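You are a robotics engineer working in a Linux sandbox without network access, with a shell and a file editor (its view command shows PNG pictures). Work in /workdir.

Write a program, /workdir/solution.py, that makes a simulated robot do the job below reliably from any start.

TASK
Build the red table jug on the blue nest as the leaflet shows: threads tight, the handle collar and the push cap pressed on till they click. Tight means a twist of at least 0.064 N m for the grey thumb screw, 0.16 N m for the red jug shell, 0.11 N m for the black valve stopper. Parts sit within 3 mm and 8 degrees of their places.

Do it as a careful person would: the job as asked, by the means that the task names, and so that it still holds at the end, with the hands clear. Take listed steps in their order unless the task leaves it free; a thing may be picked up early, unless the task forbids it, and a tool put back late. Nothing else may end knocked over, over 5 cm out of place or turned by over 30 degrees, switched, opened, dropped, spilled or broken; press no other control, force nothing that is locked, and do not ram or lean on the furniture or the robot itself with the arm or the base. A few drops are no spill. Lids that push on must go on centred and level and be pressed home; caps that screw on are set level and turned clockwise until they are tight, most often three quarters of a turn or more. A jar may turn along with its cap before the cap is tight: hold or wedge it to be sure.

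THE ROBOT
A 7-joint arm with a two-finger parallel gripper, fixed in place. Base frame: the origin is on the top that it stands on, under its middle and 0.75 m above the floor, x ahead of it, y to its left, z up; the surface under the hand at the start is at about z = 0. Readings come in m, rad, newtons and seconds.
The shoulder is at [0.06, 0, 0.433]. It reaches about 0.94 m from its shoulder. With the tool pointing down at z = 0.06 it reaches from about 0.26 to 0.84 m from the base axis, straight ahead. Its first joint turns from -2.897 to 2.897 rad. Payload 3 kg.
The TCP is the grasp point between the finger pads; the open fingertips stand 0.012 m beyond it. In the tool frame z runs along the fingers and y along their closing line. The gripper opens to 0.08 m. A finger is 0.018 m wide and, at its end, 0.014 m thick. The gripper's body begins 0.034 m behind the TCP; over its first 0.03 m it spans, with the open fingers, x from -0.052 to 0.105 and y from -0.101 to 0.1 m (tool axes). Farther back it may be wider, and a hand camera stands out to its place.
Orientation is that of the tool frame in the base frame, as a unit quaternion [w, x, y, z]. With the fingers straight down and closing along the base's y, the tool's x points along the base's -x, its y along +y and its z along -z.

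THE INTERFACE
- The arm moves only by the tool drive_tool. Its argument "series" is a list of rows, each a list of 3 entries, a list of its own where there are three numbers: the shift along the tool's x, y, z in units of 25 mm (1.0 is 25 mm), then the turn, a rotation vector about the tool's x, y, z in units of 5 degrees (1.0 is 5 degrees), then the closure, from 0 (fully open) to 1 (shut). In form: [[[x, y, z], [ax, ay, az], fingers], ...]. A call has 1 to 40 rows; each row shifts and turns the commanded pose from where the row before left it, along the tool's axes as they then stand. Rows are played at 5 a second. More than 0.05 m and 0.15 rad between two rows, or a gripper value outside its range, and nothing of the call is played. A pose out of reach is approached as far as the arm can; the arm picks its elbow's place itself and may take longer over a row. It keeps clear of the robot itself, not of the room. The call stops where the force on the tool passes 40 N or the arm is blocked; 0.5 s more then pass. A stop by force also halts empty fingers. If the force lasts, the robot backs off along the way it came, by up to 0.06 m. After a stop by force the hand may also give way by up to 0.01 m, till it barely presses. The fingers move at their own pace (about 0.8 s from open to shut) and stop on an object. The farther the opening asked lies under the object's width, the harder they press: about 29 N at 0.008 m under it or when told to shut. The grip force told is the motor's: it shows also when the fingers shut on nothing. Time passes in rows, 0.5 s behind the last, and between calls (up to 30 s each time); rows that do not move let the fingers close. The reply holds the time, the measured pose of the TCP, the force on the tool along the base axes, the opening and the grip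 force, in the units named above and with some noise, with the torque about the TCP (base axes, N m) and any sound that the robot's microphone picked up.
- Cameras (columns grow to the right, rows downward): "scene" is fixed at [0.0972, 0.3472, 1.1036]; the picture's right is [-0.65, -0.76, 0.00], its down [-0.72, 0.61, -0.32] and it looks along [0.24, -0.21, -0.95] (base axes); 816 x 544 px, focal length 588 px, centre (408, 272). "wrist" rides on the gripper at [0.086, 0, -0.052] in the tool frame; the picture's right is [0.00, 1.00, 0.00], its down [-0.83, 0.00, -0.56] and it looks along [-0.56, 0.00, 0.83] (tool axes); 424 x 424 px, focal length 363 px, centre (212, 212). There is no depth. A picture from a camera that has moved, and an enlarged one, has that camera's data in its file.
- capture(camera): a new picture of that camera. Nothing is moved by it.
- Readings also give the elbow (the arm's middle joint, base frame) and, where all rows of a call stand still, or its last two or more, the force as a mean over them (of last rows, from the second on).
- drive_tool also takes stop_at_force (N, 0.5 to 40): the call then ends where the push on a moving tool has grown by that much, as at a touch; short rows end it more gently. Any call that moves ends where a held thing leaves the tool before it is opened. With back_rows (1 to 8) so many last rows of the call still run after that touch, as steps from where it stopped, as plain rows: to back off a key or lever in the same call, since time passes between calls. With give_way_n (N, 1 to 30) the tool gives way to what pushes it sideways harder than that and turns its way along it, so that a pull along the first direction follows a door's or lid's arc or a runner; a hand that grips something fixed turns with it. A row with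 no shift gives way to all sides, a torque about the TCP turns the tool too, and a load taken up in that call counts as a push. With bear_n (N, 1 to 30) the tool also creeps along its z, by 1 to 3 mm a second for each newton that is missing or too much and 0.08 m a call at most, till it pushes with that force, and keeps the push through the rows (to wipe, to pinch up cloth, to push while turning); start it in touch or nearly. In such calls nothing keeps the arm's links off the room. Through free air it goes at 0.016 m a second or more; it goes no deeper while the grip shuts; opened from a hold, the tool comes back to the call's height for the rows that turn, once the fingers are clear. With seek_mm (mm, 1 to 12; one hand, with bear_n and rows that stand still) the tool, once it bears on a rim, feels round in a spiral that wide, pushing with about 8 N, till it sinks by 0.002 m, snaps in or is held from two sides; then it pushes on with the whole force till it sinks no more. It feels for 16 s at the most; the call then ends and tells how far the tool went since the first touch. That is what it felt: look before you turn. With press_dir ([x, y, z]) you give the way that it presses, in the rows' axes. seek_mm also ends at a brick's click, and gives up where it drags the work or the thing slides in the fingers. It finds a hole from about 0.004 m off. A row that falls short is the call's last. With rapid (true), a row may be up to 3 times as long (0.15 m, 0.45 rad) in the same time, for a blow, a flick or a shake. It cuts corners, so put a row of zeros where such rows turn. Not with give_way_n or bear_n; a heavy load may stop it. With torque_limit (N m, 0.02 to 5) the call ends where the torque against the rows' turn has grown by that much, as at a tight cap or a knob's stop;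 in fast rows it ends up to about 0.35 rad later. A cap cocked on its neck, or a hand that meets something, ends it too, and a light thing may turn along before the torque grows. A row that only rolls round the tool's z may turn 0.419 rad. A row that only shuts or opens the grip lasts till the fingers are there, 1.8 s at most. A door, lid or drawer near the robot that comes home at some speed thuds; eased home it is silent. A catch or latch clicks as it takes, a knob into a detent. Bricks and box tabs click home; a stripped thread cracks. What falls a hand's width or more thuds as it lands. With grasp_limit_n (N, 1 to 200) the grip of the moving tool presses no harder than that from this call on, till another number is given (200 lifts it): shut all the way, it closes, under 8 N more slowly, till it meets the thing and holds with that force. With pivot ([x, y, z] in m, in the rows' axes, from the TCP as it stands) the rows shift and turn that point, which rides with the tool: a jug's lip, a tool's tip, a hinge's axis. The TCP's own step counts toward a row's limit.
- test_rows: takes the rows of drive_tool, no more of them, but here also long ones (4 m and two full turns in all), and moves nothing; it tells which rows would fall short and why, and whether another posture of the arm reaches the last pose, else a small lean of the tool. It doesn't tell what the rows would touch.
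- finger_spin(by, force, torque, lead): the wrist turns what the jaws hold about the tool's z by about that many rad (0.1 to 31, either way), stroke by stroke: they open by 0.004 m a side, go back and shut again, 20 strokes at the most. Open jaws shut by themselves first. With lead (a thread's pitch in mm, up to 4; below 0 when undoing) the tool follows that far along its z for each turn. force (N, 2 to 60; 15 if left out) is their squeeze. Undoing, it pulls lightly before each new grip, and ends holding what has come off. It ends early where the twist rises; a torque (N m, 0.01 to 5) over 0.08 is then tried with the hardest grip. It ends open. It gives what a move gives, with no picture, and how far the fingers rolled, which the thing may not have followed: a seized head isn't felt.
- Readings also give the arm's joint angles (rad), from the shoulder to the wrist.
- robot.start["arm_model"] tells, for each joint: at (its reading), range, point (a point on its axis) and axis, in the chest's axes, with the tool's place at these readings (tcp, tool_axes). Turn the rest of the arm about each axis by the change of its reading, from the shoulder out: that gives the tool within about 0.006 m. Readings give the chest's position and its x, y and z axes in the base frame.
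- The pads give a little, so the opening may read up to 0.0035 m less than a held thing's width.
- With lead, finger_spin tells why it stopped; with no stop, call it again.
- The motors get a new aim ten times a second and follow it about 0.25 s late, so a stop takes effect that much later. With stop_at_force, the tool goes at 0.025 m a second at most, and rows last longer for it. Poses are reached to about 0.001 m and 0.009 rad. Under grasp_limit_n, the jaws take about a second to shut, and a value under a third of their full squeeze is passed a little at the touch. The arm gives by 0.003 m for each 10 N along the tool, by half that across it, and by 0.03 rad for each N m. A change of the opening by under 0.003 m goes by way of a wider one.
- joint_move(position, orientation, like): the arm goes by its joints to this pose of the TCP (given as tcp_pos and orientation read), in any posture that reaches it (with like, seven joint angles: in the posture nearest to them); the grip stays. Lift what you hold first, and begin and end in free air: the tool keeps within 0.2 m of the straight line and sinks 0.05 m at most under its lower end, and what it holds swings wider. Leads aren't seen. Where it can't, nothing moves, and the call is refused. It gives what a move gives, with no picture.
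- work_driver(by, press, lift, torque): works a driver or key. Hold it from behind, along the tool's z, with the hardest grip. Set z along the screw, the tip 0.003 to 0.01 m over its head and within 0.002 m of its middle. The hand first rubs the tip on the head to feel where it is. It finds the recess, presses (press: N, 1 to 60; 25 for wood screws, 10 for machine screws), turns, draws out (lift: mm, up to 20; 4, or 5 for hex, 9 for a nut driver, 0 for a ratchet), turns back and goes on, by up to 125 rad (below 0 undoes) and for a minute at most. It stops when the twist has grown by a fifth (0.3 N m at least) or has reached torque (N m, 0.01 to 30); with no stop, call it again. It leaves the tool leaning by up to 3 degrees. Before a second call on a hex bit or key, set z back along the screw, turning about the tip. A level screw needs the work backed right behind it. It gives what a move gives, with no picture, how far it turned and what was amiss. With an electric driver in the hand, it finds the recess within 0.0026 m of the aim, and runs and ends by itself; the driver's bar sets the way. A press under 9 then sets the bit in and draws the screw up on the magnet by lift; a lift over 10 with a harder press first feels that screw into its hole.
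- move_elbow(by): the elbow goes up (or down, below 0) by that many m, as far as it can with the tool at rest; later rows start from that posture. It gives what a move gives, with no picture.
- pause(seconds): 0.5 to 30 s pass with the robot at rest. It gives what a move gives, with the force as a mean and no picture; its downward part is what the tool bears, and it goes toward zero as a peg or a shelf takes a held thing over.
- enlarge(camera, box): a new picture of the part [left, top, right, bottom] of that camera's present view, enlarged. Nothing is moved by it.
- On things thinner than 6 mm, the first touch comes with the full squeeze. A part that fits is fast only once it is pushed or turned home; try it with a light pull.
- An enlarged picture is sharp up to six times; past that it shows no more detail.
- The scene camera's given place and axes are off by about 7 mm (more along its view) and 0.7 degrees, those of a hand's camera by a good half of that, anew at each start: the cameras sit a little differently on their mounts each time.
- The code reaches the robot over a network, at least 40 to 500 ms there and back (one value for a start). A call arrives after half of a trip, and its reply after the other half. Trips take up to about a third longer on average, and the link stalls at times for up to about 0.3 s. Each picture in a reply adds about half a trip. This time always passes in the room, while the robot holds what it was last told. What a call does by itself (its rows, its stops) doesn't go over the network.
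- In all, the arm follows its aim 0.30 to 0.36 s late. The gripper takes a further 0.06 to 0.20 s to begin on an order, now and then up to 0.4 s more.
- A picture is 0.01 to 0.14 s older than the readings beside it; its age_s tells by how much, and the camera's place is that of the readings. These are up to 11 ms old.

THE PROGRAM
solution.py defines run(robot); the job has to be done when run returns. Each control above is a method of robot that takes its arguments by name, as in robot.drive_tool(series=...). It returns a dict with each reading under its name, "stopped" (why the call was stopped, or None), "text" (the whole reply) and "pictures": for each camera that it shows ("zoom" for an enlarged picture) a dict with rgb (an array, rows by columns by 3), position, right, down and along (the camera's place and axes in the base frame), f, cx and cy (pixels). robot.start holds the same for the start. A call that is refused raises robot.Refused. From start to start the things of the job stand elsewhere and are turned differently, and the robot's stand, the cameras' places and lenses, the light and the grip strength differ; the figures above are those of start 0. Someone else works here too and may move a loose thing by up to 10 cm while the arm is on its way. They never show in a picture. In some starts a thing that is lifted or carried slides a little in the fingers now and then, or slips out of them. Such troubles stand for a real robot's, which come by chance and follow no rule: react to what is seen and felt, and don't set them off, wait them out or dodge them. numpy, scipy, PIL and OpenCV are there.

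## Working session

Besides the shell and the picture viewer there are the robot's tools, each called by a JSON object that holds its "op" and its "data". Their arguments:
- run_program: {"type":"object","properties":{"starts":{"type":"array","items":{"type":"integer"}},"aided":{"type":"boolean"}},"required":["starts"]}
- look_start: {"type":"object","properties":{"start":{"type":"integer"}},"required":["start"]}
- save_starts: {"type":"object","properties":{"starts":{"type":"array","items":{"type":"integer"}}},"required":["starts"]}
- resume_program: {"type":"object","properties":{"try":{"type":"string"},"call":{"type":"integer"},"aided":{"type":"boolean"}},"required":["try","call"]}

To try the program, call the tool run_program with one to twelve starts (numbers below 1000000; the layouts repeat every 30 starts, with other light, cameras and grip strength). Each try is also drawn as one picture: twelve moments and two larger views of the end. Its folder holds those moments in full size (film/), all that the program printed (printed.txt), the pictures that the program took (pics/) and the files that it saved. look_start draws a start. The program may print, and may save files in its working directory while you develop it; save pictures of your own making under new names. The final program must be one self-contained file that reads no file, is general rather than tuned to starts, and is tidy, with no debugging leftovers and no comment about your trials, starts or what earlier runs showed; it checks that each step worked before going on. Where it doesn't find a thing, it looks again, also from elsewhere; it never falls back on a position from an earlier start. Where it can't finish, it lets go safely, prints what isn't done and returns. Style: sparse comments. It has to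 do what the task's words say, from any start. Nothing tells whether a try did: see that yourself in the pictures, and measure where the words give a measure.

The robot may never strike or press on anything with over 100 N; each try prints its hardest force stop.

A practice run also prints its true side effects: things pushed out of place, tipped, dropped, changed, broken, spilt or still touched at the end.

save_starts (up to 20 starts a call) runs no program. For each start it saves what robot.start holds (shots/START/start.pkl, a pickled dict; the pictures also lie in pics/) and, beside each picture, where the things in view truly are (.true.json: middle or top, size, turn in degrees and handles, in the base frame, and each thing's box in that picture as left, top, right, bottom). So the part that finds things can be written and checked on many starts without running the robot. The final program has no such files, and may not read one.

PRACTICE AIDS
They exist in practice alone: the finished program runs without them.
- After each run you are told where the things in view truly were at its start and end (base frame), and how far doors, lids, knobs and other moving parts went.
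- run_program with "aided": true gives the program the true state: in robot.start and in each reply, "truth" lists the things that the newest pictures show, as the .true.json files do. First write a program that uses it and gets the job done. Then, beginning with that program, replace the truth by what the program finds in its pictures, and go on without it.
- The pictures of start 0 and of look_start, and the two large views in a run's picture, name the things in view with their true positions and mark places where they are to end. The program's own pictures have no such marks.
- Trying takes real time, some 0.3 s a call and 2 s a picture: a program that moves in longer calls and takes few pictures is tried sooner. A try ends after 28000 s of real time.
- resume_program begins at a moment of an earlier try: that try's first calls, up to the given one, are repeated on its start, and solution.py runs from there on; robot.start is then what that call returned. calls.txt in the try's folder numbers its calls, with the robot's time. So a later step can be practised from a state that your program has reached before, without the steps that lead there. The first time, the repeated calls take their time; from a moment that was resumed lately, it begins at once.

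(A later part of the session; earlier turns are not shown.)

{"op": "run_program", "data": {"starts": [1,3,6,7,9,11,22,23,26,28,5,8], "aided": true}}

```text
start 1: the program ran to its end; ended at 102 s after 46 calls; force stops 0; side effects: none; picture: runs/019_start1/film.png
truly, at the start (base frame, m): black jug foot middle [0.601, -0.09, 0.013], turned 9.0 degrees; brown rubber cushion middle [0.719, -0.279, 0.01], turned 83.0 degrees; wide glass liner middle [0.611, -0.263, 0.056], turned 86.0 degrees; white neck gasket middle [0.309, -0.191, 0.006], turned -162.0 degrees; gold trim ring middle [0.258, -0.064, 0.005], turned -155.0 degrees; steel tea strainer middle [0.514, -0.282, 0.023], turned 34.0 degrees; grey thumb screw middle [0.72, -0.003, 0.013], turned -32.0 degrees; red jug shell middle [0.839, -0.276, 0.072], turned -21.0 degrees; black handle collar middle [0.039, -0.428, 0.025], turned 161.0 degrees; black valve stopper middle [0.409, -0.269, 0.014], turned 6.0 degrees; red push cap middle [0.262, -0.266, 0.009], turned 8.0 degrees; jug leaflet middle [0.452, -0.493, 0.133], turned -180.0 degrees
truly, at the end (base frame, m): black jug foot middle [0.601, -0.09, 0.013], turned 9.0 degrees; brown rubber cushion middle [0.719, -0.279, 0.01], turned 83.0 degrees; wide glass liner middle [0.611, -0.263, 0.056], turned 86.0 degrees; white neck gasket middle [0.309, -0.191, 0.006], turned -162.0 degrees; gold trim ring middle [0.258, -0.064, 0.005], turned -155.0 degrees; steel tea strainer middle [0.514, -0.282, 0.023], turned 34.0 degrees; grey thumb screw middle [0.72, -0.003, 0.013], turned -32.0 degrees; red jug shell middle [0.839, -0.276, 0.072], turned -21.0 degrees; black handle collar middle [0.039, -0.428, 0.025], turned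 161.0 degrees; black valve stopper middle [0.409, -0.269, 0.014], turned 6.0 degrees; red push cap middle [0.262, -0.266, 0.009], turned 8.0 degrees
nest [ 0.414 -0.157  0.   ] 0.9593875
[np.float32(0.95), np.float32(0.95), np.float32(0.95), np.float32(0.95), np.float32(0.95), np.float32(0.78), np.float32(0.52)]
cal [ 0.419 -0.155  0.001] -0.0011881725326166569 [0.003 0.006 0.001] [0.003 0.003 0.004] 0.8046355126990107
0.4 0.25 45.7 [-1.189 -0.255 -0.785  2.529  0.464  1.026  1.014] 0.5994137253301304
0.2 0.25 47.8 [-0.997 -0.34  -0.447  2.7    0.695  0.712  1.292] 0.5980997411617239
0 0.25 49.8 [-0.716 -0.106 -0.234  2.508  0.96   0.515  1.487] 0.601818758241988
-0.2 0.25 66.6 [-1.812  0.623  1.134  2.122 -0.522  0.293 -3.464] 0.5979419383858158
-0.4 0.25 69.6 [-1.169  0.942  0.871  1.395 -0.642  0.55  -3.306] 0.6040655689304044
-0.4 0.02 71.8 [-0.93   0.623  0.738  1.813 -0.785  0.326 -2.768] 0.5979724745578956
-0.2 0.02 75.1 [-2.058  0.192  1.677  2.58  -0.185  0.007 -3.29 ] 0.6040964435823861
0 0.02 88.0 [-2.857  0.871  1.951  2.923 -0.644  0.414  2.072] 0.6006576327897841
0.2 0.02 89.3 [-2.857  0.941  1.906  2.908 -0.705  0.49   2.072] 0.5997808579071604
0.2 -0.21 94.8 [-2.32   1.255  2.077  2.915 -0.443  1.553  1.239] 0.5938485244939709
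0 -0.21 96.8 [-1.63   0.923  1.681  2.32  -0.421  1.431  1.161] 0.6057925344986854
-0.2 -0.21 98.9 [-0.958  1.026  1.302  1.522 -0.466  1.644  1.082] 0.5987406107347613
-0.4 -0.21 101.2 [-0.607  1.185  1.096  0.916 -0.372  1.438  1.583] 0.6010807960553048
real s 102.80846095085144 sim 101.2

start 3: the program ran to its end; ended at 108 s after 44 calls; force stops 0; side effects: none; picture: runs/019_start3/film.png
truly, at the start (base frame, m): black jug foot middle [0.452, 0.306, 0.013], turned 126.0 degrees; brown rubber cushion middle [0.438, 0.448, 0.01], turned 64.0 degrees; wide glass liner middle [0.533, 0.12, 0.056], turned -66.0 degrees; white neck gasket middle [0.317, 0.02, 0.006], turned -146.0 degrees; gold trim ring middle [0.475, 0.024, 0.005], turned -70.0 degrees; steel tea strainer middle [0.315, 0.326, 0.023], turned 144.0 degrees; yellow valve pin middle [0.279, 0.212, 0.015], turned 157.0 degrees; grey thumb screw middle [0.696, 0.226, 0.013], turned 90.0 degrees; red jug shell middle [0.759, 0.387, 0.072], turned 102.0 degrees; black handle collar middle [0.302, -0.034, 0.031], turned -157.0 degrees; black valve stopper middle [0.22, 0.255, 0.014], turned -158.0 degrees; red push cap middle [0.4, -0.229, 0.009], turned 43.0 degrees; jug leaflet middle [0.606, -0.075, 0.133], turned -135.0 degrees
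truly, at the end (base frame, m): black jug foot middle [0.452, 0.306, 0.013], turned 126.0 degrees; brown rubber cushion middle [0.438, 0.448, 0.01], turned 64.0 degrees; wide glass liner middle [0.533, 0.12, 0.056], turned -66.0 degrees; white neck gasket middle [0.317, 0.02, 0.006], turned -146.0 degrees; gold trim ring middle [0.475, 0.024, 0.005], turned -70.0 degrees; steel tea strainer middle [0.315, 0.326, 0.023], turned 144.0 degrees; yellow valve pin middle [0.279, 0.212, 0.015], turned 157.0 degrees; grey thumb screw middle [0.696, 0.226, 0.013], turned 90.0 degrees; red jug shell middle [0.759, 0.387, 0.072], turned 102.0 degrees; black handle collar middle [0.302, -0.034, 0.031], turned -157.0 degrees; black valve stopper middle [0.22, 0.255, 0.014], turned -158.0 degrees; red push cap middle [0.4, -0.229, 0.009], turned 43.0 degrees
nest [0.37  0.149 0.   ] 0.9368772
[np.float32(0.91), np.float32(0.93), np.float32(0.92), np.float32(0.93), np.float32(0.94), np.float32(0.54), np.float32(0.57)]
cal [0.371 0.15  0.002] 0.791075487845285 [ 0.003  0.002 -0.001] [ 0.003 -0.004 -0.004] 0.7910639273217397
0.4 0.25 50.6 [-0.356 -0.449 -0.967  2.62   0.244  1.002  1.112] 0.6031059224913156
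0.2 0.25 53.4 [-0.173 -0.564 -0.606  2.854  0.442  0.682  1.447] 0.5972754686328714
0 0.25 56.3 [ 0.264 -0.274 -0.415  2.688  0.88   0.403  1.573] 0.6017176621585691
-0.2 0.25 77.5 [-1.253  0.677  1.332  2.272 -0.909  0.307 -3.103] 0.5995090047217384
-0.4 0.25 80.2 [-0.545  0.897  1.012  1.634 -0.92   0.504 -3.012] 0.6010886906476749
-0.4 0.02 83.2 [-0.297  0.581  0.922  1.957 -1.087  0.361 -2.428] 0.5998994637002415
-0.2 0.02 86.1 [-1.491  0.291  1.82   2.608 -1.138  0.07  -2.407] 0.6087155367148016
0 0.02 89.6 [-2.365  0.744  2.59   3.009 -1.445  0.19  -1.923] 0.7612408470708205
0.2 0.02 97.0 [-1.834  0.616  2.529  2.714 -1.607  1.504 -0.244] 1.2256333333597733
0 -0.21 100.7 [-1.199  0.038  2.327  2.278 -0.079  1.487 -0.058] 0.5984449635767373
-0.2 -0.21 103.4 [-1.588 -0.663  2.447  1.466  0.201  1.728 -0.407] 0.6045870694144462
-0.4 -0.21 107.6 [-1.604 -0.925  2.428  1.121 -0.04   1.356 -1.374] 0.5999277597757571
real s 102.09568190574646 sim 107.6

start 6: the program ran to its end; ended at 113 s after 45 calls; force stops 0; side effects: none; picture: runs/019_start6/film.png
truly, at the start (base frame, m): black jug foot middle [0.033, 0.527, 0.013], turned -65.0 degrees; brown rubber cushion middle [0.122, 0.762, 0.01], turned 62.0 degrees; wide glass liner middle [0.278, 0.408, 0.056], turned 116.0 degrees; white neck gasket middle [0.027, 0.38, 0.006], turned -63.0 degrees; gold trim ring middle [0.212, 0.155, 0.005], turned -87.0 degrees; steel tea strainer middle [0.18, 0.438, 0.023], turned 123.0 degrees; yellow valve pin middle [0.253, 0.225, 0.015], turned -23.0 degrees; grey thumb screw middle [0.178, 0.574, 0.013], turned -59.0 degrees; red jug shell middle [0.285, 0.547, 0.072], turned 176.0 degrees; black handle collar middle [0.359, -0.041,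 0.025], turned -123.0 degrees; black valve stopper middle [0.301, 0.299, 0.014], turned -11.0 degrees; red push cap middle [0.368, -0.043, 0.009], turned -154.0 degrees; jug leaflet middle [0.491, 0.33, 0.133], turned -88.0 degrees
truly, at the end (base frame, m): black jug foot middle [0.033, 0.527, 0.013], turned -65.0 degrees; brown rubber cushion middle [0.122, 0.762, 0.01], turned 62.0 degrees; wide glass liner middle [0.278, 0.408, 0.056], turned 116.0 degrees; white neck gasket middle [0.027, 0.38, 0.006], turned -63.0 degrees; gold trim ring middle [0.212, 0.155, 0.005], turned -87.0 degrees; steel tea strainer middle [0.18, 0.438, 0.023], turned 123.0 degrees; yellow valve pin middle [0.253, 0.225, 0.015], turned -23.0 degrees; grey thumb screw middle [0.178, 0.574, 0.013], turned -59.0 degrees; black handle collar middle [0.359, -0.041, 0.025], turned -123.0 degrees; black valve stopper middle [0.301, 0.299, 0.014], turned -11.0 degrees; red push cap middle [0.368, -0.043, 0.009], turned -154.0 degrees
nest [0.156 0.322 0.   ] 0.9332327
[np.float32(0.9), np.float32(0.92), np.float32(0.94), np.float32(0.96), np.float32(0.95), np.float32(0.59), np.float32(0.52)]
cal [0.155 0.321 0.001] -0.002250866699260699 [0.    0.004 0.003] [0.01  0.001 0.003] 0.820839927164435
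0.4 0.25 60.5 [ 0.274 -0.527 -0.871  2.69   0.208  1.005  1.141] 0.5990728267361831
0.2 0.25 62.9 [ 0.522 -0.63  -0.541  2.923  0.438  0.675  1.48 ] 0.5956900360905601
0 0.25 65.4 [ 1.005 -0.358 -0.337  2.779  0.862  0.356  1.653] 0.6016093517072418
-0.2 0.25 79.8 [ 2.67  -0.55  -1.822  2.347 -0.834  0.204 -3.07 ] 0.6031606886703256
-0.4 0.25 82.4 [ 2.857 -1.435 -1.566  1.974 -1.618  0.941 -2.731] 0.6032290578632331
-0.4 0.02 84.0 [ 2.857 -1.435 -1.566  1.974 -1.616  0.939 -2.731] 0.6028606182526821
-0.2 0.02 85.6 [ 2.855 -1.4   -1.585  1.998 -1.616  0.915 -2.704] 0.5985803224523663
0 0.02 101.8 [ 0.59  -0.77   0.346  3.004  1.051  0.97   1.23 ] 0.5984571324004913
0.2 0.02 104.4 [ 0.351 -0.752 -0.058  2.943  0.276  1.477  0.471] 0.6040401113993985
0 -0.21 107.4 [ 1.012 -0.777  0.564  2.941  1.122  1.155  1.066] 0.5913272953793505
-0.2 -0.21 110.0 [ 0.81  -0.009  0.771  2.363  0.862  0.822  1.213] 0.6056840385272668
-0.4 -0.21 112.3 [1.056 0.613 0.614 1.63  0.321 0.869 1.611] 0.5990298881185687
real s 101.64136672019958 sim 112.3

start 7: the program ran to its end; ended at 101 s after 47 calls; force stops 0; side effects: none; picture: runs/019_start7/film.png
truly, at the start (base frame, m): black jug foot middle [0.343, 0.48, 0.013], turned 169.0 degrees; brown rubber cushion middle [0.433, 0.627, 0.01], turned 161.0 degrees; wide glass liner middle [0.055, 0.296, 0.056], turned 54.0 degrees; white neck gasket middle [0.44, 0.405, 0.006], turned 96.0 degrees; gold trim ring middle [0.288, 0.09, 0.005], turned -70.0 degrees; steel tea strainer middle [0.363, 0.382, 0.023], turned -173.0 degrees; yellow valve pin middle [0.295, 0.014, 0.015], turned -163.0 degrees; grey thumb screw middle [0.122, 0.442, 0.013], turned -109.0 degrees; red jug shell middle [0.35, 0.736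, 0.072], turned 90.0 degrees; black handle collar middle [0.32, 0.261, 0.037], turned 22.0 degrees; black valve stopper middle [0.473, -0.043, 0.014], turned 27.0 degrees; red push cap middle [0.183, 0.016, 0.009], turned -70.0 degrees; jug leaflet middle [0.589, 0.34, 0.133], turned -90.0 degrees
truly, at the end (base frame, m): black jug foot middle [0.343, 0.48, 0.013], turned 169.0 degrees; brown rubber cushion middle [0.433, 0.627, 0.01], turned 161.0 degrees; wide glass liner middle [0.055, 0.296, 0.056], turned 54.0 degrees; white neck gasket middle [0.44, 0.405, 0.006], turned 96.0 degrees; steel tea strainer middle [0.363, 0.382, 0.023], turned -173.0 degrees; black handle collar middle [0.32, 0.261, 0.037], turned 22.0 degrees; black valve stopper middle [0.473, -0.043, 0.014], turned 27.0 degrees
nest [0.258 0.32  0.   ] 0.91923356
[np.float32(0.85), np.float32(0.91), np.float32(0.91), np.float32(0.92), np.float32(0.93), np.float32(0.93), np.float32(0.87)]
cal [0.256 0.32  0.001] 0.0007518652219062859 [0.001 0.004 0.003] [ 0.011  0.001 -0.008] 0.6932274607016682
0.4 0.25 59.9 [ 0.663 -0.389 -1.101  2.566  0.367  0.768  1.351] 0.5983691311323325
0.2 0.25 61.8 [ 0.866 -0.424 -0.791  2.752  0.534  0.428  1.646] 0.5999211539745475
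0 0.25 77.2 [ 1.957 -1.033 -1.534  2.512 -1.372  0.578 -2.876] 0.6001828890929906
-0.2 0.25 79.1 [ 2.655 -0.958 -1.745  2.101 -1.414  0.6   -2.58 ] 0.595770164854005
-0.4 0.25 80.9 [ 2.857 -1.358 -1.607  1.843 -1.634  0.92  -2.571] 0.6063345712702968
-0.4 0.02 82.0 [ 2.857 -1.424 -1.567  1.845 -1.684  0.977 -2.573] 0.6079950795677576
-0.2 0.02 84.1 [ 2.69  -1.25  -1.44   2.517 -1.85   1.114 -1.944] 0.6073535143354714
0 0.02 86.3 [ 2.299 -1.227 -1.04   2.908 -1.56   1.527 -1.244] 0.5981629659713503
0.2 0.02 89.2 [ 2.03  -1.164 -0.88   2.911 -1.042  1.876 -0.389] 0.6019190203133586
0.4 0.02 91.8 [ 0.908 -1.061 -0.628  2.995 -0.927  1.682 -0.583] 0.6004819203406129
0 -0.21 95.5 [ 1.58  -0.068 -0.012  2.344  0.061  1.466  0.089] 0.6025832563257296
-0.2 -0.21 97.4 [ 1.606  0.501 -0.056  1.539  0.082  1.702  0.082] 0.604402020191654
-0.4 -0.21 101.0 [ 1.428  0.895 -0.07   0.942  0.586  1.597  1.033] 0.5993890211286423
real s 103.39101648330688 sim 101.0

start 9: the program ran to its end; ended at 100 s after 48 calls; force stops 0; side effects: none; picture: runs/019_start9/film.png
truly, at the start (base frame, m): black jug foot middle [0.495, 0.359, 0.013], turned -136.0 degrees; brown rubber cushion middle [0.653, 0.564, 0.01], turned -173.0 degrees; wide glass liner middle [0.638, 0.138, 0.056], turned -129.0 degrees; white neck gasket middle [0.586, 0.035, 0.006], turned -1.0 degrees; gold trim ring middle [0.406, 0.007, 0.005], turned 136.0 degrees; steel tea strainer middle [0.489, 0.058, 0.023], turned -160.0 degrees; yellow valve pin middle [0.351, -0.038, 0.015], turned -95.0 degrees; grey thumb screw middle [0.641, 0.345, 0.013], turned 48.0 degrees; red jug shell middle [0.811, 0.245, 0.072], turned -122.0 degrees; black handle collar middle [0.353, 0.181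, 0.054], turned -115.0 degrees; black valve stopper middle [0.292, -0.183, 0.014], turned 78.0 degrees; red push cap middle [0.559, 0.282, 0.009], turned 94.0 degrees; jug leaflet middle [0.682, -0.08, 0.133], turned -134.0 degrees; red buffer middle [0.18, -0.202, 0.011], turned -135.0 degrees; silver core plate middle [0.173, -0.343, 0.008], turned -135.0 degrees
truly, at the end (base frame, m): black jug foot middle [0.495, 0.359, 0.013], turned -136.0 degrees; brown rubber cushion middle [0.653, 0.564, 0.01], turned -173.0 degrees; wide glass liner middle [0.638, 0.138, 0.056], turned -129.0 degrees; gold trim ring middle [0.406, 0.007, 0.005], turned 136.0 degrees; yellow valve pin middle [0.351, -0.038, 0.015], turned -95.0 degrees; grey thumb screw middle [0.641, 0.345, 0.013], turned 48.0 degrees; black handle collar middle [0.353, 0.181, 0.054], turned -115.0 degrees; red push cap middle [0.559, 0.282, 0.009], turned 94.0 degrees
nest [0.481 0.185 0.   ] 0.92619187
[np.float32(0.61), np.float32(0.92), np.float32(0.92), np.float32(0.92), np.float32(0.93), np.float32(0.79), np.float32(0.59)]
cal [0.479 0.188 0.001] 0.7657324924869443 [0.008 0.005 0.005] [ 0.01  -0.011  0.002] 0.7387548492920951
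0.4 0.25 47.5 [-0.648 -0.297 -0.384  2.641  0.62   0.925  1.087] 0.5936806548145346
0.2 0.25 49.4 [-0.372 -0.267 -0.101  2.665  0.913  0.654  1.326] 0.6035105531930784
0 0.25 51.4 [-0.162  0.028  0.122  2.379  0.993  0.428  1.62 ] 0.6010638891282256
-0.2 0.25 66.8 [-0.714  0.635  0.916  1.925 -0.482  0.314 -3.374] 0.5975734160421249
-0.4 0.25 69.0 [-0.073  1.131  0.714  0.89  -0.536  0.714 -3.349] 0.598089022841708
-0.4 0.02 71.2 [ 0.07   0.775  0.586  1.497 -0.698  0.424 -2.81 ] 0.6041748010749703
-0.2 0.02 73.2 [-0.471  0.278  0.881  2.314 -0.583  0.08  -2.871] 0.6004664332594922
0 0.02 75.5 [-2.1    0.463  2.162  2.861 -0.984  0.059 -2.777] 0.6038742525695184
0.2 0.02 89.1 [-2.738  0.991  2.229  2.993 -0.157  0.939  1.625] 0.5989071368961865
0.4 0.02 90.8 [-2.861  1.724  1.843  2.88  -0.777  1.655  1.833] 0.5787929305556743
0.2 -0.21 93.5 [-1.679  1.316  1.977  2.939 -0.52   1.299  1.679] 0.5980966320058192
0 -0.21 95.4 [-0.972  1.059  1.672  2.377 -0.508  1.131  1.674] 0.6022170103623532
-0.2 -0.21 97.3 [-0.307  1.112  1.361  1.602 -0.494  1.314  1.595] 0.6010828663260348
-0.4 -0.21 99.6 [ 0.18   1.028  0.878  1.148 -0.213  0.915  2.072] 0.601514300377803
real s 96.04990220069885 sim 99.6

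start 11: the program ran to its end; ended at 106 s after 47 calls; force stops 0; side effects: none; picture: runs/019_start11/film.png
truly, at the start (base frame, m): black jug foot middle [0.482, -0.124, 0.013], turned 100.0 degrees; wide glass liner middle [0.456, -0.295, 0.056], turned -131.0 degrees; white neck gasket middle [0.34, -0.04, 0.006], turned -73.0 degrees; steel tea strainer middle [0.424, 0.055, 0.023], turned -43.0 degrees; yellow valve pin middle [0.059, -0.413, 0.015], turned -112.0 degrees; grey thumb screw middle [0.624, -0.028, 0.013], turned 42.0 degrees; red jug shell middle [0.646, -0.191, 0.072], turned -138.0 degrees; black handle collar middle [0.082, -0.33, 0.063], turned 0.0 degrees; black valve stopper middle [0.158, -0.202, 0.014], turned 167.0 degrees; red push cap middle [0.201, -0.35, 0.009], turned 14.0 degrees
truly, at the end (base frame, m): black jug foot middle [0.482, -0.124, 0.013], turned 100.0 degrees; brown rubber cushion middle [0.333, -0.324, 0.01], turned -14.0 degrees; wide glass liner middle [0.456, -0.295, 0.056], turned -131.0 degrees; white neck gasket middle [0.34, -0.04, 0.006], turned -73.0 degrees; gold trim ring middle [0.231, -0.085, 0.005], turned -70.0 degrees; steel tea strainer middle [0.424, 0.055, 0.023], turned -43.0 degrees; grey thumb screw middle [0.624, -0.028, 0.013], turned 42.0 degrees; red jug shell middle [0.646, -0.191, 0.072], turned -138.0 degrees; black valve stopper middle [0.158, -0.202, 0.014], turned 167.0 degrees
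nest [ 0.37  -0.154  0.   ] 0.9481361
[np.float32(0.91), np.float32(0.92), np.float32(0.94), np.float32(0.95), np.float32(0.95), np.float32(0.52), np.float32(0.58)]
cal [ 0.371 -0.155 -0.   ] 0.009706531975373479 [-0.006  0.001 -0.001] [ 0.002  0.012 -0.007] 0.7910734092809351
0.4 0.25 49.6 [-0.911 -0.309 -1.155  2.475  0.339  1.021  1.054] 0.6001228069120885
0.2 0.25 51.9 [-0.833 -0.44  -0.754  2.721  0.463  0.698  1.381] 0.5944042694441105
0 0.25 54.3 [-0.459 -0.206 -0.562  2.599  0.859  0.468  1.522] 0.6021117414956594
-0.2 0.25 74.5 [-2.096  0.838  1.354  2.201 -1.026  0.415 -3.128] 0.6046975001858566
-0.4 0.25 77.8 [-1.41   0.998  1.098  1.581 -0.995  0.574 -3.067] 0.5985723675232024
-0.4 0.02 80.3 [-1.274  0.684  1.066  1.967 -1.201  0.41  -2.463] 0.6004641933396133
-0.2 0.02 82.8 [-2.285  0.41   1.74   2.608 -1.197  0.14  -2.489] 0.6005618837200482
0 0.02 94.7 [-2.857  1.407  1.937  2.93  -1.033  0.899  1.536] 0.6014463110612098
0.2 0.02 98.2 [-2.857  1.721  1.873  2.649 -0.833  1.897  1.412] 0.5208857510775005
0 -0.21 101.1 [-2.185  1.292  1.841  2.777 -0.642  1.176  1.864] 0.6004004273196593
-0.2 -0.21 103.7 [-1.538  1.023  1.555  2.192 -0.489  1.063  1.744] 0.6030362772298812
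-0.4 -0.21 106.0 [-0.862  1.166  1.276  1.299 -0.485  1.335  1.646] 0.6051266848557124
real s 102.87996029853821 sim 106.0

start 22: the program crashed; ended at 49 s after 19 calls; force stops 1, the hardest at 40 N; side effects: none; picture: runs/019_start22/film.png
truly, at the start (base frame, m): black jug foot middle [0.606, 0.249, 0.013], turned 80.0 degrees; brown rubber cushion middle [0.779, 0.251, 0.01], turned 60.0 degrees; wide glass liner middle [0.647, 0.108, 0.056], turned 129.0 degrees; white neck gasket middle [0.377, 0.182, 0.006], turned 41.0 degrees; gold trim ring middle [0.353, 0.053, 0.005], turned -173.0 degrees; steel tea strainer middle [0.6, 0.028, 0.023], turned -17.0 degrees; yellow valve pin middle [0.495, 0.059, 0.015], turned 145.0 degrees; grey thumb screw middle [0.563, 0.389, 0.013], turned 103.0 degrees; red jug shell middle [0.885, 0.325, 0.072], turned 68.0 degrees; black handle collar middle [0.53, -0.075, 0.013], turned -120.0 degrees; black valve stopper middle [0.534, -0.253, 0.014], turned 118.0 degrees; red push cap middle [0.47, -0.312, 0.009], turned -141.0 degrees; jug leaflet middle [0.764, -0.064, 0.133], turned -137.0 degrees
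truly, at the end (base frame, m): black jug foot middle [0.606, 0.249, 0.013], turned 80.0 degrees; brown rubber cushion middle [0.779, 0.251, 0.01], turned 60.0 degrees; wide glass liner middle [0.647, 0.108, 0.056], turned 129.0 degrees; white neck gasket middle [0.377, 0.182, 0.006], turned 41.0 degrees; gold trim ring middle [0.353, 0.053, 0.005], turned -173.0 degrees; steel tea strainer middle [0.6, 0.028, 0.023], turned -17.0 degrees; yellow valve pin middle [0.495, 0.059, 0.015], turned 145.0 degrees; grey thumb screw middle [0.563, 0.389, 0.013], turned 103.0 degrees; red jug shell middle [0.885, 0.325, 0.072], turned 68.0 degrees; black handle collar middle [0.53, -0.075, 0.013], turned -120.0 degrees; black valve stopper middle [0.534, -0.253, 0.014], turned 118.0 degrees; red push cap middle [0.47, -0.312, 0.009], turned -141.0 degrees; jug leaflet middle [0.764, -0.064, 0.133], turned -137.0 degrees
nest [0.506 0.147 0.   ] 0.8432958
[np.float32(0.84), np.float32(0.86), np.float32(0.85), np.float32(0.84), np.float32(0.86), np.float32(0.87), np.float32(0.73)]
cal [ 0.514  0.15  -0.001] 1.1397363583032534 [ 0.003  0.005 -0.005] [-0.005 -0.002 -0.012] 0.2550937226784762
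Traceback (most recent call last):
  File "solution.py", line 14, in run
    if np.linalg.norm(P)>.2 and e.aim(P,0.44,None,0.6): e.shoot(); print(x,yy,a.reply['time'],a.joints,np.pi-a.pose.tilt)
                                ~~~~~^^^^^^^^^^^^^^^^^
  File "/workdir/dev/jug.py", line 741, in aim
    mover.travel(pose)
    ~~~~~~~~~~~~^^^^^^
  File "/workdir/dev/jug.py", line 677, in travel
    raise Trouble("stopped on the way: " + arm.reply["stopped"])
jug.Trouble: stopped on the way: stopped in row 14: the force on the tool passed its limit at 40 N (the readings are from after the stop); the commanded pose is now the measured one

start 23: the program ran to its end; ended at 94 s after 43 calls; force stops 0; side effects: none; picture: runs/019_start23/film.png
truly, at the start (base frame, m): black jug foot middle [0.557, 0.313, 0.013], turned 138.0 degrees; brown rubber cushion middle [0.698, 0.227, 0.01], turned -51.0 degrees; wide glass liner middle [0.617, 0.176, 0.056], turned -157.0 degrees; white neck gasket middle [0.331, 0.329, 0.006], turned -107.0 degrees; gold trim ring middle [0.327, -0.003, 0.005], turned -139.0 degrees; steel tea strainer middle [0.491, 0.051, 0.023], turned -80.0 degrees; yellow valve pin middle [0.401, 0.024, 0.015], turned 87.0 degrees; grey thumb screw middle [0.624, 0.379, 0.013], turned 80.0 degrees; red jug shell middle [0.76, 0.36, 0.072], turned -96.0 degrees; black handle collar middle [0.332, 0.192, 0.032], turned -157.0 degrees; black valve stopper middle [0.214, -0.005, 0.014], turned -47.0 degrees; red push cap middle [0.289, 0.059, 0.009], turned -118.0 degrees; jug leaflet middle [0.651, -0.037, 0.133], turned -136.0 degrees
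truly, at the end (base frame, m): black jug foot middle [0.557, 0.313, 0.013], turned 138.0 degrees; wide glass liner middle [0.617, 0.176, 0.056], turned -157.0 degrees; white neck gasket middle [0.331, 0.329, 0.006], turned -107.0 degrees; gold trim ring middle [0.327, -0.003, 0.005], turned -139.0 degrees; steel tea strainer middle [0.491, 0.051, 0.023], turned -80.0 degrees; yellow valve pin middle [0.401, 0.024, 0.015], turned 87.0 degrees; grey thumb screw middle [0.624, 0.379, 0.013], turned 80.0 degrees; black handle collar middle [0.332, 0.192, 0.032], turned -157.0 degrees; black valve stopper middle [0.214, -0.005, 0.014], turned -47.0 degrees; red push cap middle [0.289, 0.059, 0.009], turned -118.0 degrees
nest [0.408 0.188 0.   ] 0.9065285
[np.float32(0.88), np.float32(0.89), np.float32(0.9), np.float32(0.89), np.float32(0.93), np.float32(0.83), np.float32(0.61)]
cal [ 0.407  0.187 -0.   ] 0.7844689248402581 [ 0.001  0.003 -0.   ] [ 0.009 -0.004  0.005] 0.742906789127486
0.4 0.25 50.4 [-0.438 -0.419 -0.759  2.676  0.368  0.976  1.084] 0.6077861287358286
0.2 0.25 52.9 [-0.18  -0.459 -0.422  2.817  0.651  0.667  1.37 ] 0.5948907738003832
0 0.25 55.2 [ 0.138 -0.154 -0.194  2.578  0.986  0.44   1.538] 0.5992428120956079
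-0.2 0.25 71.8 [-0.937  0.538  1.098  2.182 -0.433  0.225 -3.449] 0.6021733646048233
-0.4 0.25 74.2 [-0.272  0.902  0.785  1.41  -0.597  0.511 -3.264] 0.5972428523589297
-0.4 0.02 76.6 [-0.01   0.607  0.649  1.792 -0.756  0.311 -2.728] 0.6058408923697991
-0.2 0.02 79.0 [ 0.002  0.014  0.483  2.461 -0.941  0.134 -2.053] 0.5975217821972056
0 0.02 81.2 [ 0.246 -0.623  0.307  3.033 -0.686  0.269 -1.876] 0.6035911945238377
0.2 0.02 84.7 [ 0.967 -0.899 -0.197  3.033 -0.658  1.415 -0.752] 0.602135319592942
0 -0.21 88.1 [ 1.126  0.01   0.133  2.257 -0.33   1.395 -0.463] 0.5940469682422505
-0.2 -0.21 90.4 [ 1.124  0.56   0.014  1.48  -0.394  1.576 -0.639] 0.6024095291390417
-0.4 -0.21 93.2 [ 1.072  0.887  0.045  1.    -0.661  1.33  -1.365] 0.6045542417082546
real s 99.52718353271484 sim 93.2

start 26: the program ran to its end; ended at 89 s after 46 calls; force stops 0; side effects: none; picture: runs/019_start26/film.png
truly, at the start (base frame, m): black jug foot middle [0.588, -0.155, 0.013], turned -91.0 degrees; wide glass liner middle [0.523, -0.345, 0.056], turned -52.0 degrees; white neck gasket middle [0.259, -0.225, 0.006], turned -8.0 degrees; gold trim ring middle [0.256, -0.309, 0.005], turned 16.0 degrees; steel tea strainer middle [0.401, -0.409, 0.023], turned -146.0 degrees; yellow valve pin middle [0.323, -0.142, 0.015], turned -170.0 degrees; grey thumb screw middle [0.61, -0.28, 0.013], turned 105.0 degrees; red jug shell middle [0.646, -0.386, 0.072], turned -179.0 degrees; black handle collar middle [0.345, -0.37, 0.058], turned 72.0 degrees; black valve stopper middle [0.378, -0.126, 0.014], turned 162.0 degrees; red push cap middle [0.124, -0.309, 0.009], turned -156.0 degrees; jug leaflet middle [0.405, -0.581, 0.133], turned -177.0 degrees
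truly, at the end (base frame, m): black jug foot middle [0.588, -0.155, 0.013], turned -91.0 degrees; wide glass liner middle [0.523, -0.345, 0.056], turned -52.0 degrees; white neck gasket middle [0.259, -0.225, 0.006], turned -8.0 degrees; gold trim ring middle [0.256, -0.309, 0.005], turned 16.0 degrees; steel tea strainer middle [0.401, -0.409, 0.023], turned -146.0 degrees; yellow valve pin middle [0.323, -0.142, 0.015], turned -170.0 degrees; grey thumb screw middle [0.61, -0.28, 0.013], turned 105.0 degrees; red jug shell middle [0.646, -0.386, 0.072], turned -179.0 degrees; black handle collar middle [0.345, -0.37, 0.058], turned 72.0 degrees; red push cap middle [0.124, -0.309, 0.009], turned -156.0 degrees
nest [ 0.363 -0.254  0.   ] 0.91000086
[np.float32(0.74), np.float32(0.92), np.float32(0.91), np.float32(0.92), np.float32(0.92), np.float32(0.9), np.float32(0.46)]
cal [ 0.369 -0.256  0.001] 0.011196104683708259 [0.001 0.006 0.008] [-0.001  0.002 -0.002] 0.7932586007064992
0.4 0.25 42.7 [-1.051  0.089 -0.96   2.267  0.798  1.054  0.993] 0.6002026080659824
0.2 0.25 44.7 [-0.808 -0.106 -0.723  2.466  0.817  0.684  1.328] 0.5977387337824815
0 0.25 46.7 [-0.585  0.038 -0.506  2.358  1.012  0.49   1.553] 0.6039669673708632
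-0.2 0.25 62.4 [-1.71   0.499  0.906  2.075 -0.22   0.237 -3.56 ] 0.5993968965147527
-0.4 0.25 64.3 [-1.121  0.862  0.646  1.374 -0.501  0.489 -3.206] 0.5959849362240841
-0.4 0.02 66.3 [-0.866  0.478  0.487  1.922 -0.675  0.225 -2.662] 0.6072320044934818
-0.2 0.02 69.2 [-2.206  0.417  1.541  2.487 -1.199  0.185 -2.438] 0.5978413495241162
0 0.02 70.9 [-2.859  0.878  1.941  2.841 -1.447  0.572 -2.217] 0.5360179511568743
0.2 0.02 80.0 [-2.733  1.307  1.944  2.532 -1.14   1.382  0.614] 0.17715093915362878
0.4 0.02 81.8 [-2.861  1.726  1.969  2.492 -1.206  2.217  0.457] 0.3080635241306191
0 -0.21 85.0 [-1.925  1.26   1.763  2.386 -0.651  1.688  1.229] 0.6079192265641717
-0.2 -0.21 86.8 [-1.288  1.197  1.527  1.691 -0.661  1.749  1.152] 0.602210769633472
-0.4 -0.21 89.0 [-1.007  1.26   1.382  1.253 -0.616  1.414  1.663] 0.6031907833176469
real s 89.91181874275208 sim 89.0

start 28: the program ran to its end; ended at 112 s after 46 calls; force stops 0; side effects: none; picture: runs/019_start28/film.png
truly, at the start (base frame, m): black jug foot middle [0.381, 0.328, 0.013], turned 114.0 degrees; brown rubber cushion middle [0.551, 0.402, 0.01], turned 97.0 degrees; wide glass liner middle [0.553, 0.219, 0.056], turned 163.0 degrees; white neck gasket middle [0.448, -0.038, 0.006], turned 114.0 degrees; gold trim ring middle [0.185, 0.082, 0.005], turned -2.0 degrees; steel tea strainer middle [0.236, 0.253, 0.023], turned -17.0 degrees; yellow valve pin middle [0.544, 0.062, 0.015], turned 11.0 degrees; grey thumb screw middle [0.727, 0.313, 0.013], turned -27.0 degrees; red jug shell middle [0.75, 0.141, 0.072], turned 133.0 degrees; black handle collar middle [0.301, -0.145, 0.015], turned 9.0 degrees; black valve stopper middle [0.448, 0.116, 0.014], turned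 -26.0 degrees; red push cap middle [0.357, -0.012, 0.009], turned -140.0 degrees; jug leaflet middle [0.586, -0.105, 0.133], turned -135.0 degrees
truly, at the end (base frame, m): black jug foot middle [0.381, 0.328, 0.013], turned 114.0 degrees; brown rubber cushion middle [0.551, 0.402, 0.01], turned 97.0 degrees; wide glass liner middle [0.553, 0.219, 0.056], turned 163.0 degrees; white neck gasket middle [0.448, -0.038, 0.006], turned 114.0 degrees; gold trim ring middle [0.185, 0.082, 0.005], turned -2.0 degrees; steel tea strainer middle [0.236, 0.253, 0.023], turned -17.0 degrees; yellow valve pin middle [0.544, 0.062, 0.015], turned 11.0 degrees; grey thumb screw middle [0.727, 0.313, 0.013], turned -27.0 degrees; red jug shell middle [0.75, 0.141, 0.072], turned 133.0 degrees; black handle collar middle [0.301, -0.145, 0.015], turned 9.0 degrees; black valve stopper middle [0.448, 0.116, 0.014], turned -26.0 degrees; red push cap middle [0.357, -0.012, 0.009], turned -140.0 degrees
nest [0.332 0.116 0.   ] 0.9394365
[np.float32(0.92), np.float32(0.94), np.float32(0.94), np.float32(0.94), np.float32(0.94), np.float32(0.93), np.float32(0.59)]
cal [ 0.336  0.117 -0.001] 0.7839008349243598 [-0.003  0.003  0.008] [ 0.002  0.007 -0.001] 0.790436507979068
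0.4 0.25 60.2 [-0.422 -0.354 -1.007  2.55   0.291  1.052  1.002] 0.6022289612760154
0.2 0.25 62.4 [-0.311 -0.562 -0.611  2.855  0.433  0.728  1.368] 0.5990460983718311
0 0.25 64.5 [ 0.12  -0.389 -0.384  2.794  0.803  0.428  1.587] 0.598194498127127
-0.2 0.25 82.0 [ 1.644 -0.782 -1.677  2.388 -1.147  0.363 -2.96 ] 0.6070946184219244
-0.4 0.25 84.1 [ 2.4   -0.927 -1.97   1.782 -1.138  0.546 -2.845] 0.5946618957587528
-0.4 0.02 86.5 [ 2.569 -0.618 -1.981  2.108 -1.368  0.426 -2.194] 0.6026893542610985
-0.2 0.02 88.6 [ 1.496 -0.517 -1.222  2.707 -1.468  0.248 -2.173] 0.6060507290475146
0 0.02 90.8 [ 1.134 -0.892 -0.796  2.962 -1.669  0.386 -1.768] 0.8400473009181857
0.2 0.02 104.0 [-0.042 -1.005 -0.782  2.953 -0.194  1.487  0.92 ] 0.6030515347974608
0 -0.21 107.1 [ 0.948 -0.782 -0.323  3.026  0.471  0.93   1.269] 0.5968162279377052
-0.2 -0.21 109.2 [ 1.155 -0.077 -0.422  2.428  0.747  0.93   1.08 ] 0.608171978439044
-0.4 -0.21 111.4 [ 1.084  0.513 -0.435  1.653  0.88   1.208  1.136] 0.5950743466241706
real s 98.40562415122986 sim 111.4

start 5: the program ran to its end; ended at 122 s after 47 calls; force stops 0; side effects: none; picture: runs/019_start5/film.png
truly, at the start (base frame, m): black jug foot middle [0.397, 0.248, 0.013], turned -24.0 degrees; brown rubber cushion middle [0.48, -0.071, 0.01], turned 133.0 degrees; wide glass liner middle [0.468, 0.051, 0.056], turned 83.0 degrees; white neck gasket middle [0.303, 0.163, 0.006], turned 104.0 degrees; gold trim ring middle [0.189, 0.113, 0.005], turned 3.0 degrees; steel tea strainer middle [0.129, -0.166, 0.023], turned 166.0 degrees; yellow valve pin middle [0.412, -0.11, 0.015], turned 93.0 degrees; grey thumb screw middle [0.448, 0.165, 0.013], turned 33.0 degrees; red jug shell middle [0.742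, 0.134, 0.072], turned -117.0 degrees; black handle collar middle [0.311, -0.348, 0.028], turned -171.0 degrees; black valve stopper middle [0.222, -0.128, 0.014], turned 174.0 degrees; red push cap middle [0.356, -0.086, 0.009], turned 145.0 degrees; jug leaflet middle [0.586, -0.176, 0.133], turned -135.0 degrees
truly, at the end (base frame, m): black jug foot middle [0.397, 0.248, 0.013], turned -24.0 degrees; brown rubber cushion middle [0.48, -0.071, 0.01], turned 133.0 degrees; wide glass liner middle [0.468, 0.051, 0.056], turned 83.0 degrees; white neck gasket middle [0.303, 0.163, 0.006], turned 104.0 degrees; gold trim ring middle [0.189, 0.113, 0.005], turned 3.0 degrees; steel tea strainer middle [0.129, -0.166, 0.023], turned 166.0 degrees; yellow valve pin middle [0.412, -0.11, 0.015], turned 93.0 degrees; grey thumb screw middle [0.448, 0.165, 0.013], turned 33.0 degrees; red jug shell middle [0.742, 0.134, 0.072], turned -117.0 degrees; black handle collar middle [0.311, -0.348, 0.028], turned -171.0 degrees; black valve stopper middle [0.222, -0.128, 0.014], turned 174.0 degrees; red push cap middle [0.356, -0.086, 0.009], turned 145.0 degrees
nest [0.339 0.043 0.   ] 0.8847135
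[np.float32(0.85), np.float32(0.91), np.float32(0.91), np.float32(0.91), np.float32(0.93), np.float32(0.93), np.float32(0.72)]
cal [0.336 0.046 0.002] 0.7976457756517413 [-0.001  0.002  0.002] [ 0.008  0.009 -0.01 ] 0.8123548911532125
0.4 0.25 66.2 [-0.504 -0.363 -0.923  2.625  0.49   0.698  1.37 ] 0.6030310126866811
0.2 0.25 68.6 [-0.452 -0.559 -0.426  2.943  0.627  0.37   1.74 ] 0.5967447694968255
0 0.25 84.0 [ 0.623 -0.651 -1.229  2.791 -1.286  0.253 -2.611] 0.6011130166912952
-0.2 0.25 86.8 [ 1.726 -0.086 -1.819  2.499 -0.798  0.03  -2.457] 0.6030275926421926
-0.4 0.25 89.6 [ 2.548 -0.592 -2.246  1.881 -1.22   0.52  -2.059] 0.5947903404198644
-0.4 0.02 92.2 [ 2.588 -0.4   -1.972  2.176 -1.335  0.656 -1.576] 0.6055325495041295
-0.2 0.02 95.1 [ 1.36  -0.63  -0.97   2.773 -1.503  0.695 -1.569] 0.6030263433928615
0 0.02 99.9 [-0.442 -0.866  0.244  3.009 -2.438 -0.483 -0.763] 0.5947875815326888
0.2 0.02 109.5 [-1.058 -0.808 -0.178  2.979  0.3    1.398  0.7  ] 0.5991167634007235
0.4 0.02 111.9 [-1.201 -0.335 -0.487  2.583  0.047  1.424  0.335] 0.600048734832928
0 -0.21 116.6 [-0.108 -0.991  0.489  3.021  0.853  1.566  0.653] 0.6032292297429827
-0.2 -0.21 119.2 [-0.251 -0.251  0.826  2.496  0.853  1.164  0.845] 0.5997678800266488
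-0.4 -0.21 121.7 [-0.051  0.485  0.799  1.855  0.302  1.009  1.318] 0.5997678800266488
real s 100.19943571090698 sim 121.7

start 8: the program ran to its end; ended at 97 s after 43 calls; force stops 0; side effects: none; picture: runs/019_start8/film.png
truly, at the start (base frame, m): black jug foot middle [-0.01, 0.554, 0.013], turned -155.0 degrees; brown rubber cushion middle [0.1, 0.52, 0.01], turned -98.0 degrees; wide glass liner middle [0.395, 0.753, 0.056], turned -176.0 degrees; white neck gasket middle [0.215, 0.241, 0.006], turned -67.0 degrees; gold trim ring middle [0.039, 0.331, 0.005], turned -92.0 degrees; steel tea strainer middle [0.318, 0.384, 0.023], turned -39.0 degrees; yellow valve pin middle [0.333, 0.481, 0.015], turned 105.0 degrees; grey thumb screw middle [0.244, 0.473, 0.013], turned 167.0 degrees; red jug shell middle [0.273, 0.652, 0.072], turned -103.0 degrees; black handle collar middle [0.392, -0.005, 0.03], turned -41.0 degrees; black valve stopper middle [0.18, 0.162, 0.014], turned -157.0 degrees; red push cap middle [0.177, 0.475, 0.009], turned 170.0 degrees; jug leaflet middle [0.482, 0.392, 0.133], turned -89.0 degrees
truly, at the end (base frame, m): black jug foot middle [-0.01, 0.554, 0.013], turned -155.0 degrees; brown rubber cushion middle [0.1, 0.52, 0.01], turned -98.0 degrees; wide glass liner middle [0.395, 0.753, 0.056], turned -176.0 degrees; white neck gasket middle [0.215, 0.241, 0.006], turned -67.0 degrees; gold trim ring middle [0.039, 0.331, 0.005], turned -92.0 degrees; steel tea strainer middle [0.318, 0.384, 0.023], turned -39.0 degrees; yellow valve pin middle [0.333, 0.481, 0.015], turned 105.0 degrees; grey thumb screw middle [0.244, 0.473, 0.013], turned 167.0 degrees; red jug shell middle [0.273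, 0.652, 0.072], turned -103.0 degrees; black handle collar middle [0.392, -0.005, 0.03], turned -41.0 degrees; black valve stopper middle [0.18, 0.162, 0.014], turned -157.0 degrees; red push cap middle [0.177, 0.475, 0.009], turned 170.0 degrees
nest [0.151 0.371 0.   ] 0.93753415
[np.float32(0.94), np.float32(0.93), np.float32(0.94), np.float32(0.95), np.float32(0.95), np.float32(0.55), np.float32(0.56)]
cal [ 0.154  0.369 -0.   ] 0.001101299359365344 [-0.003  0.004 -0.   ] [0.011 0.001 0.006] 0.7900041583159424
0.4 0.25 56.2 [ 0.255 -0.763 -0.803  2.941  0.119  0.73   1.569] 0.6015449691266204
0.2 0.25 58.4 [ 0.454 -0.66  -0.143  3.03   0.813  0.443  1.689] 0.5997902143976033
0 0.25 72.8 [ 1.759 -0.412 -1.208  2.735 -1.     0.07  -2.763] 0.6018499124042789
-0.2 0.25 75.1 [ 2.859 -0.648 -1.852  2.185 -1.374  0.44  -2.265] 0.5980581507210623
-0.4 0.02 81.7 [ 2.857 -1.274 -1.56   2.131 -1.756  1.    -2.236] 0.5906510477906592
-0.2 0.02 82.8 [ 2.859 -1.229 -1.576  2.131 -1.731  0.963 -2.224] 0.5906510477906592
0 0.02 85.4 [ 2.44  -1.136 -1.014  2.923 -1.541  1.311 -1.433] 0.5747373669910885
0.2 0.02 89.2 [ 2.299 -0.935 -0.77   2.869 -0.771  1.731 -0.18 ] 0.5989860296458418
0 -0.21 91.7 [ 2.492  0.11  -0.511  2.142 -0.124  1.482 -0.272] 0.6027077404490804
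-0.2 -0.21 93.6 [ 2.21   0.721 -0.473  1.281  0.019  1.73  -0.531] 0.5964692628206589
-0.4 -0.21 96.8 [ 2.128  0.869 -0.37   1.091 -0.344  1.227 -1.468] 0.6014712693577198
real s 95.35995101928711 sim 96.8
```

```bash
cd /workdir; ls runs
```

```text
003_start9
004_start9
005_start0
006_start0
007_start0
008_start4
009_start0
010_start0
011_start0
012_start0
013_start0
014_start0
015_start0
016_start0
017_start0
018_start0
019_start1
019_start11
019_start22
019_start23
019_start26
019_start28
019_start3
019_start5
019_start6
019_start7
019_start8
019_start9
```

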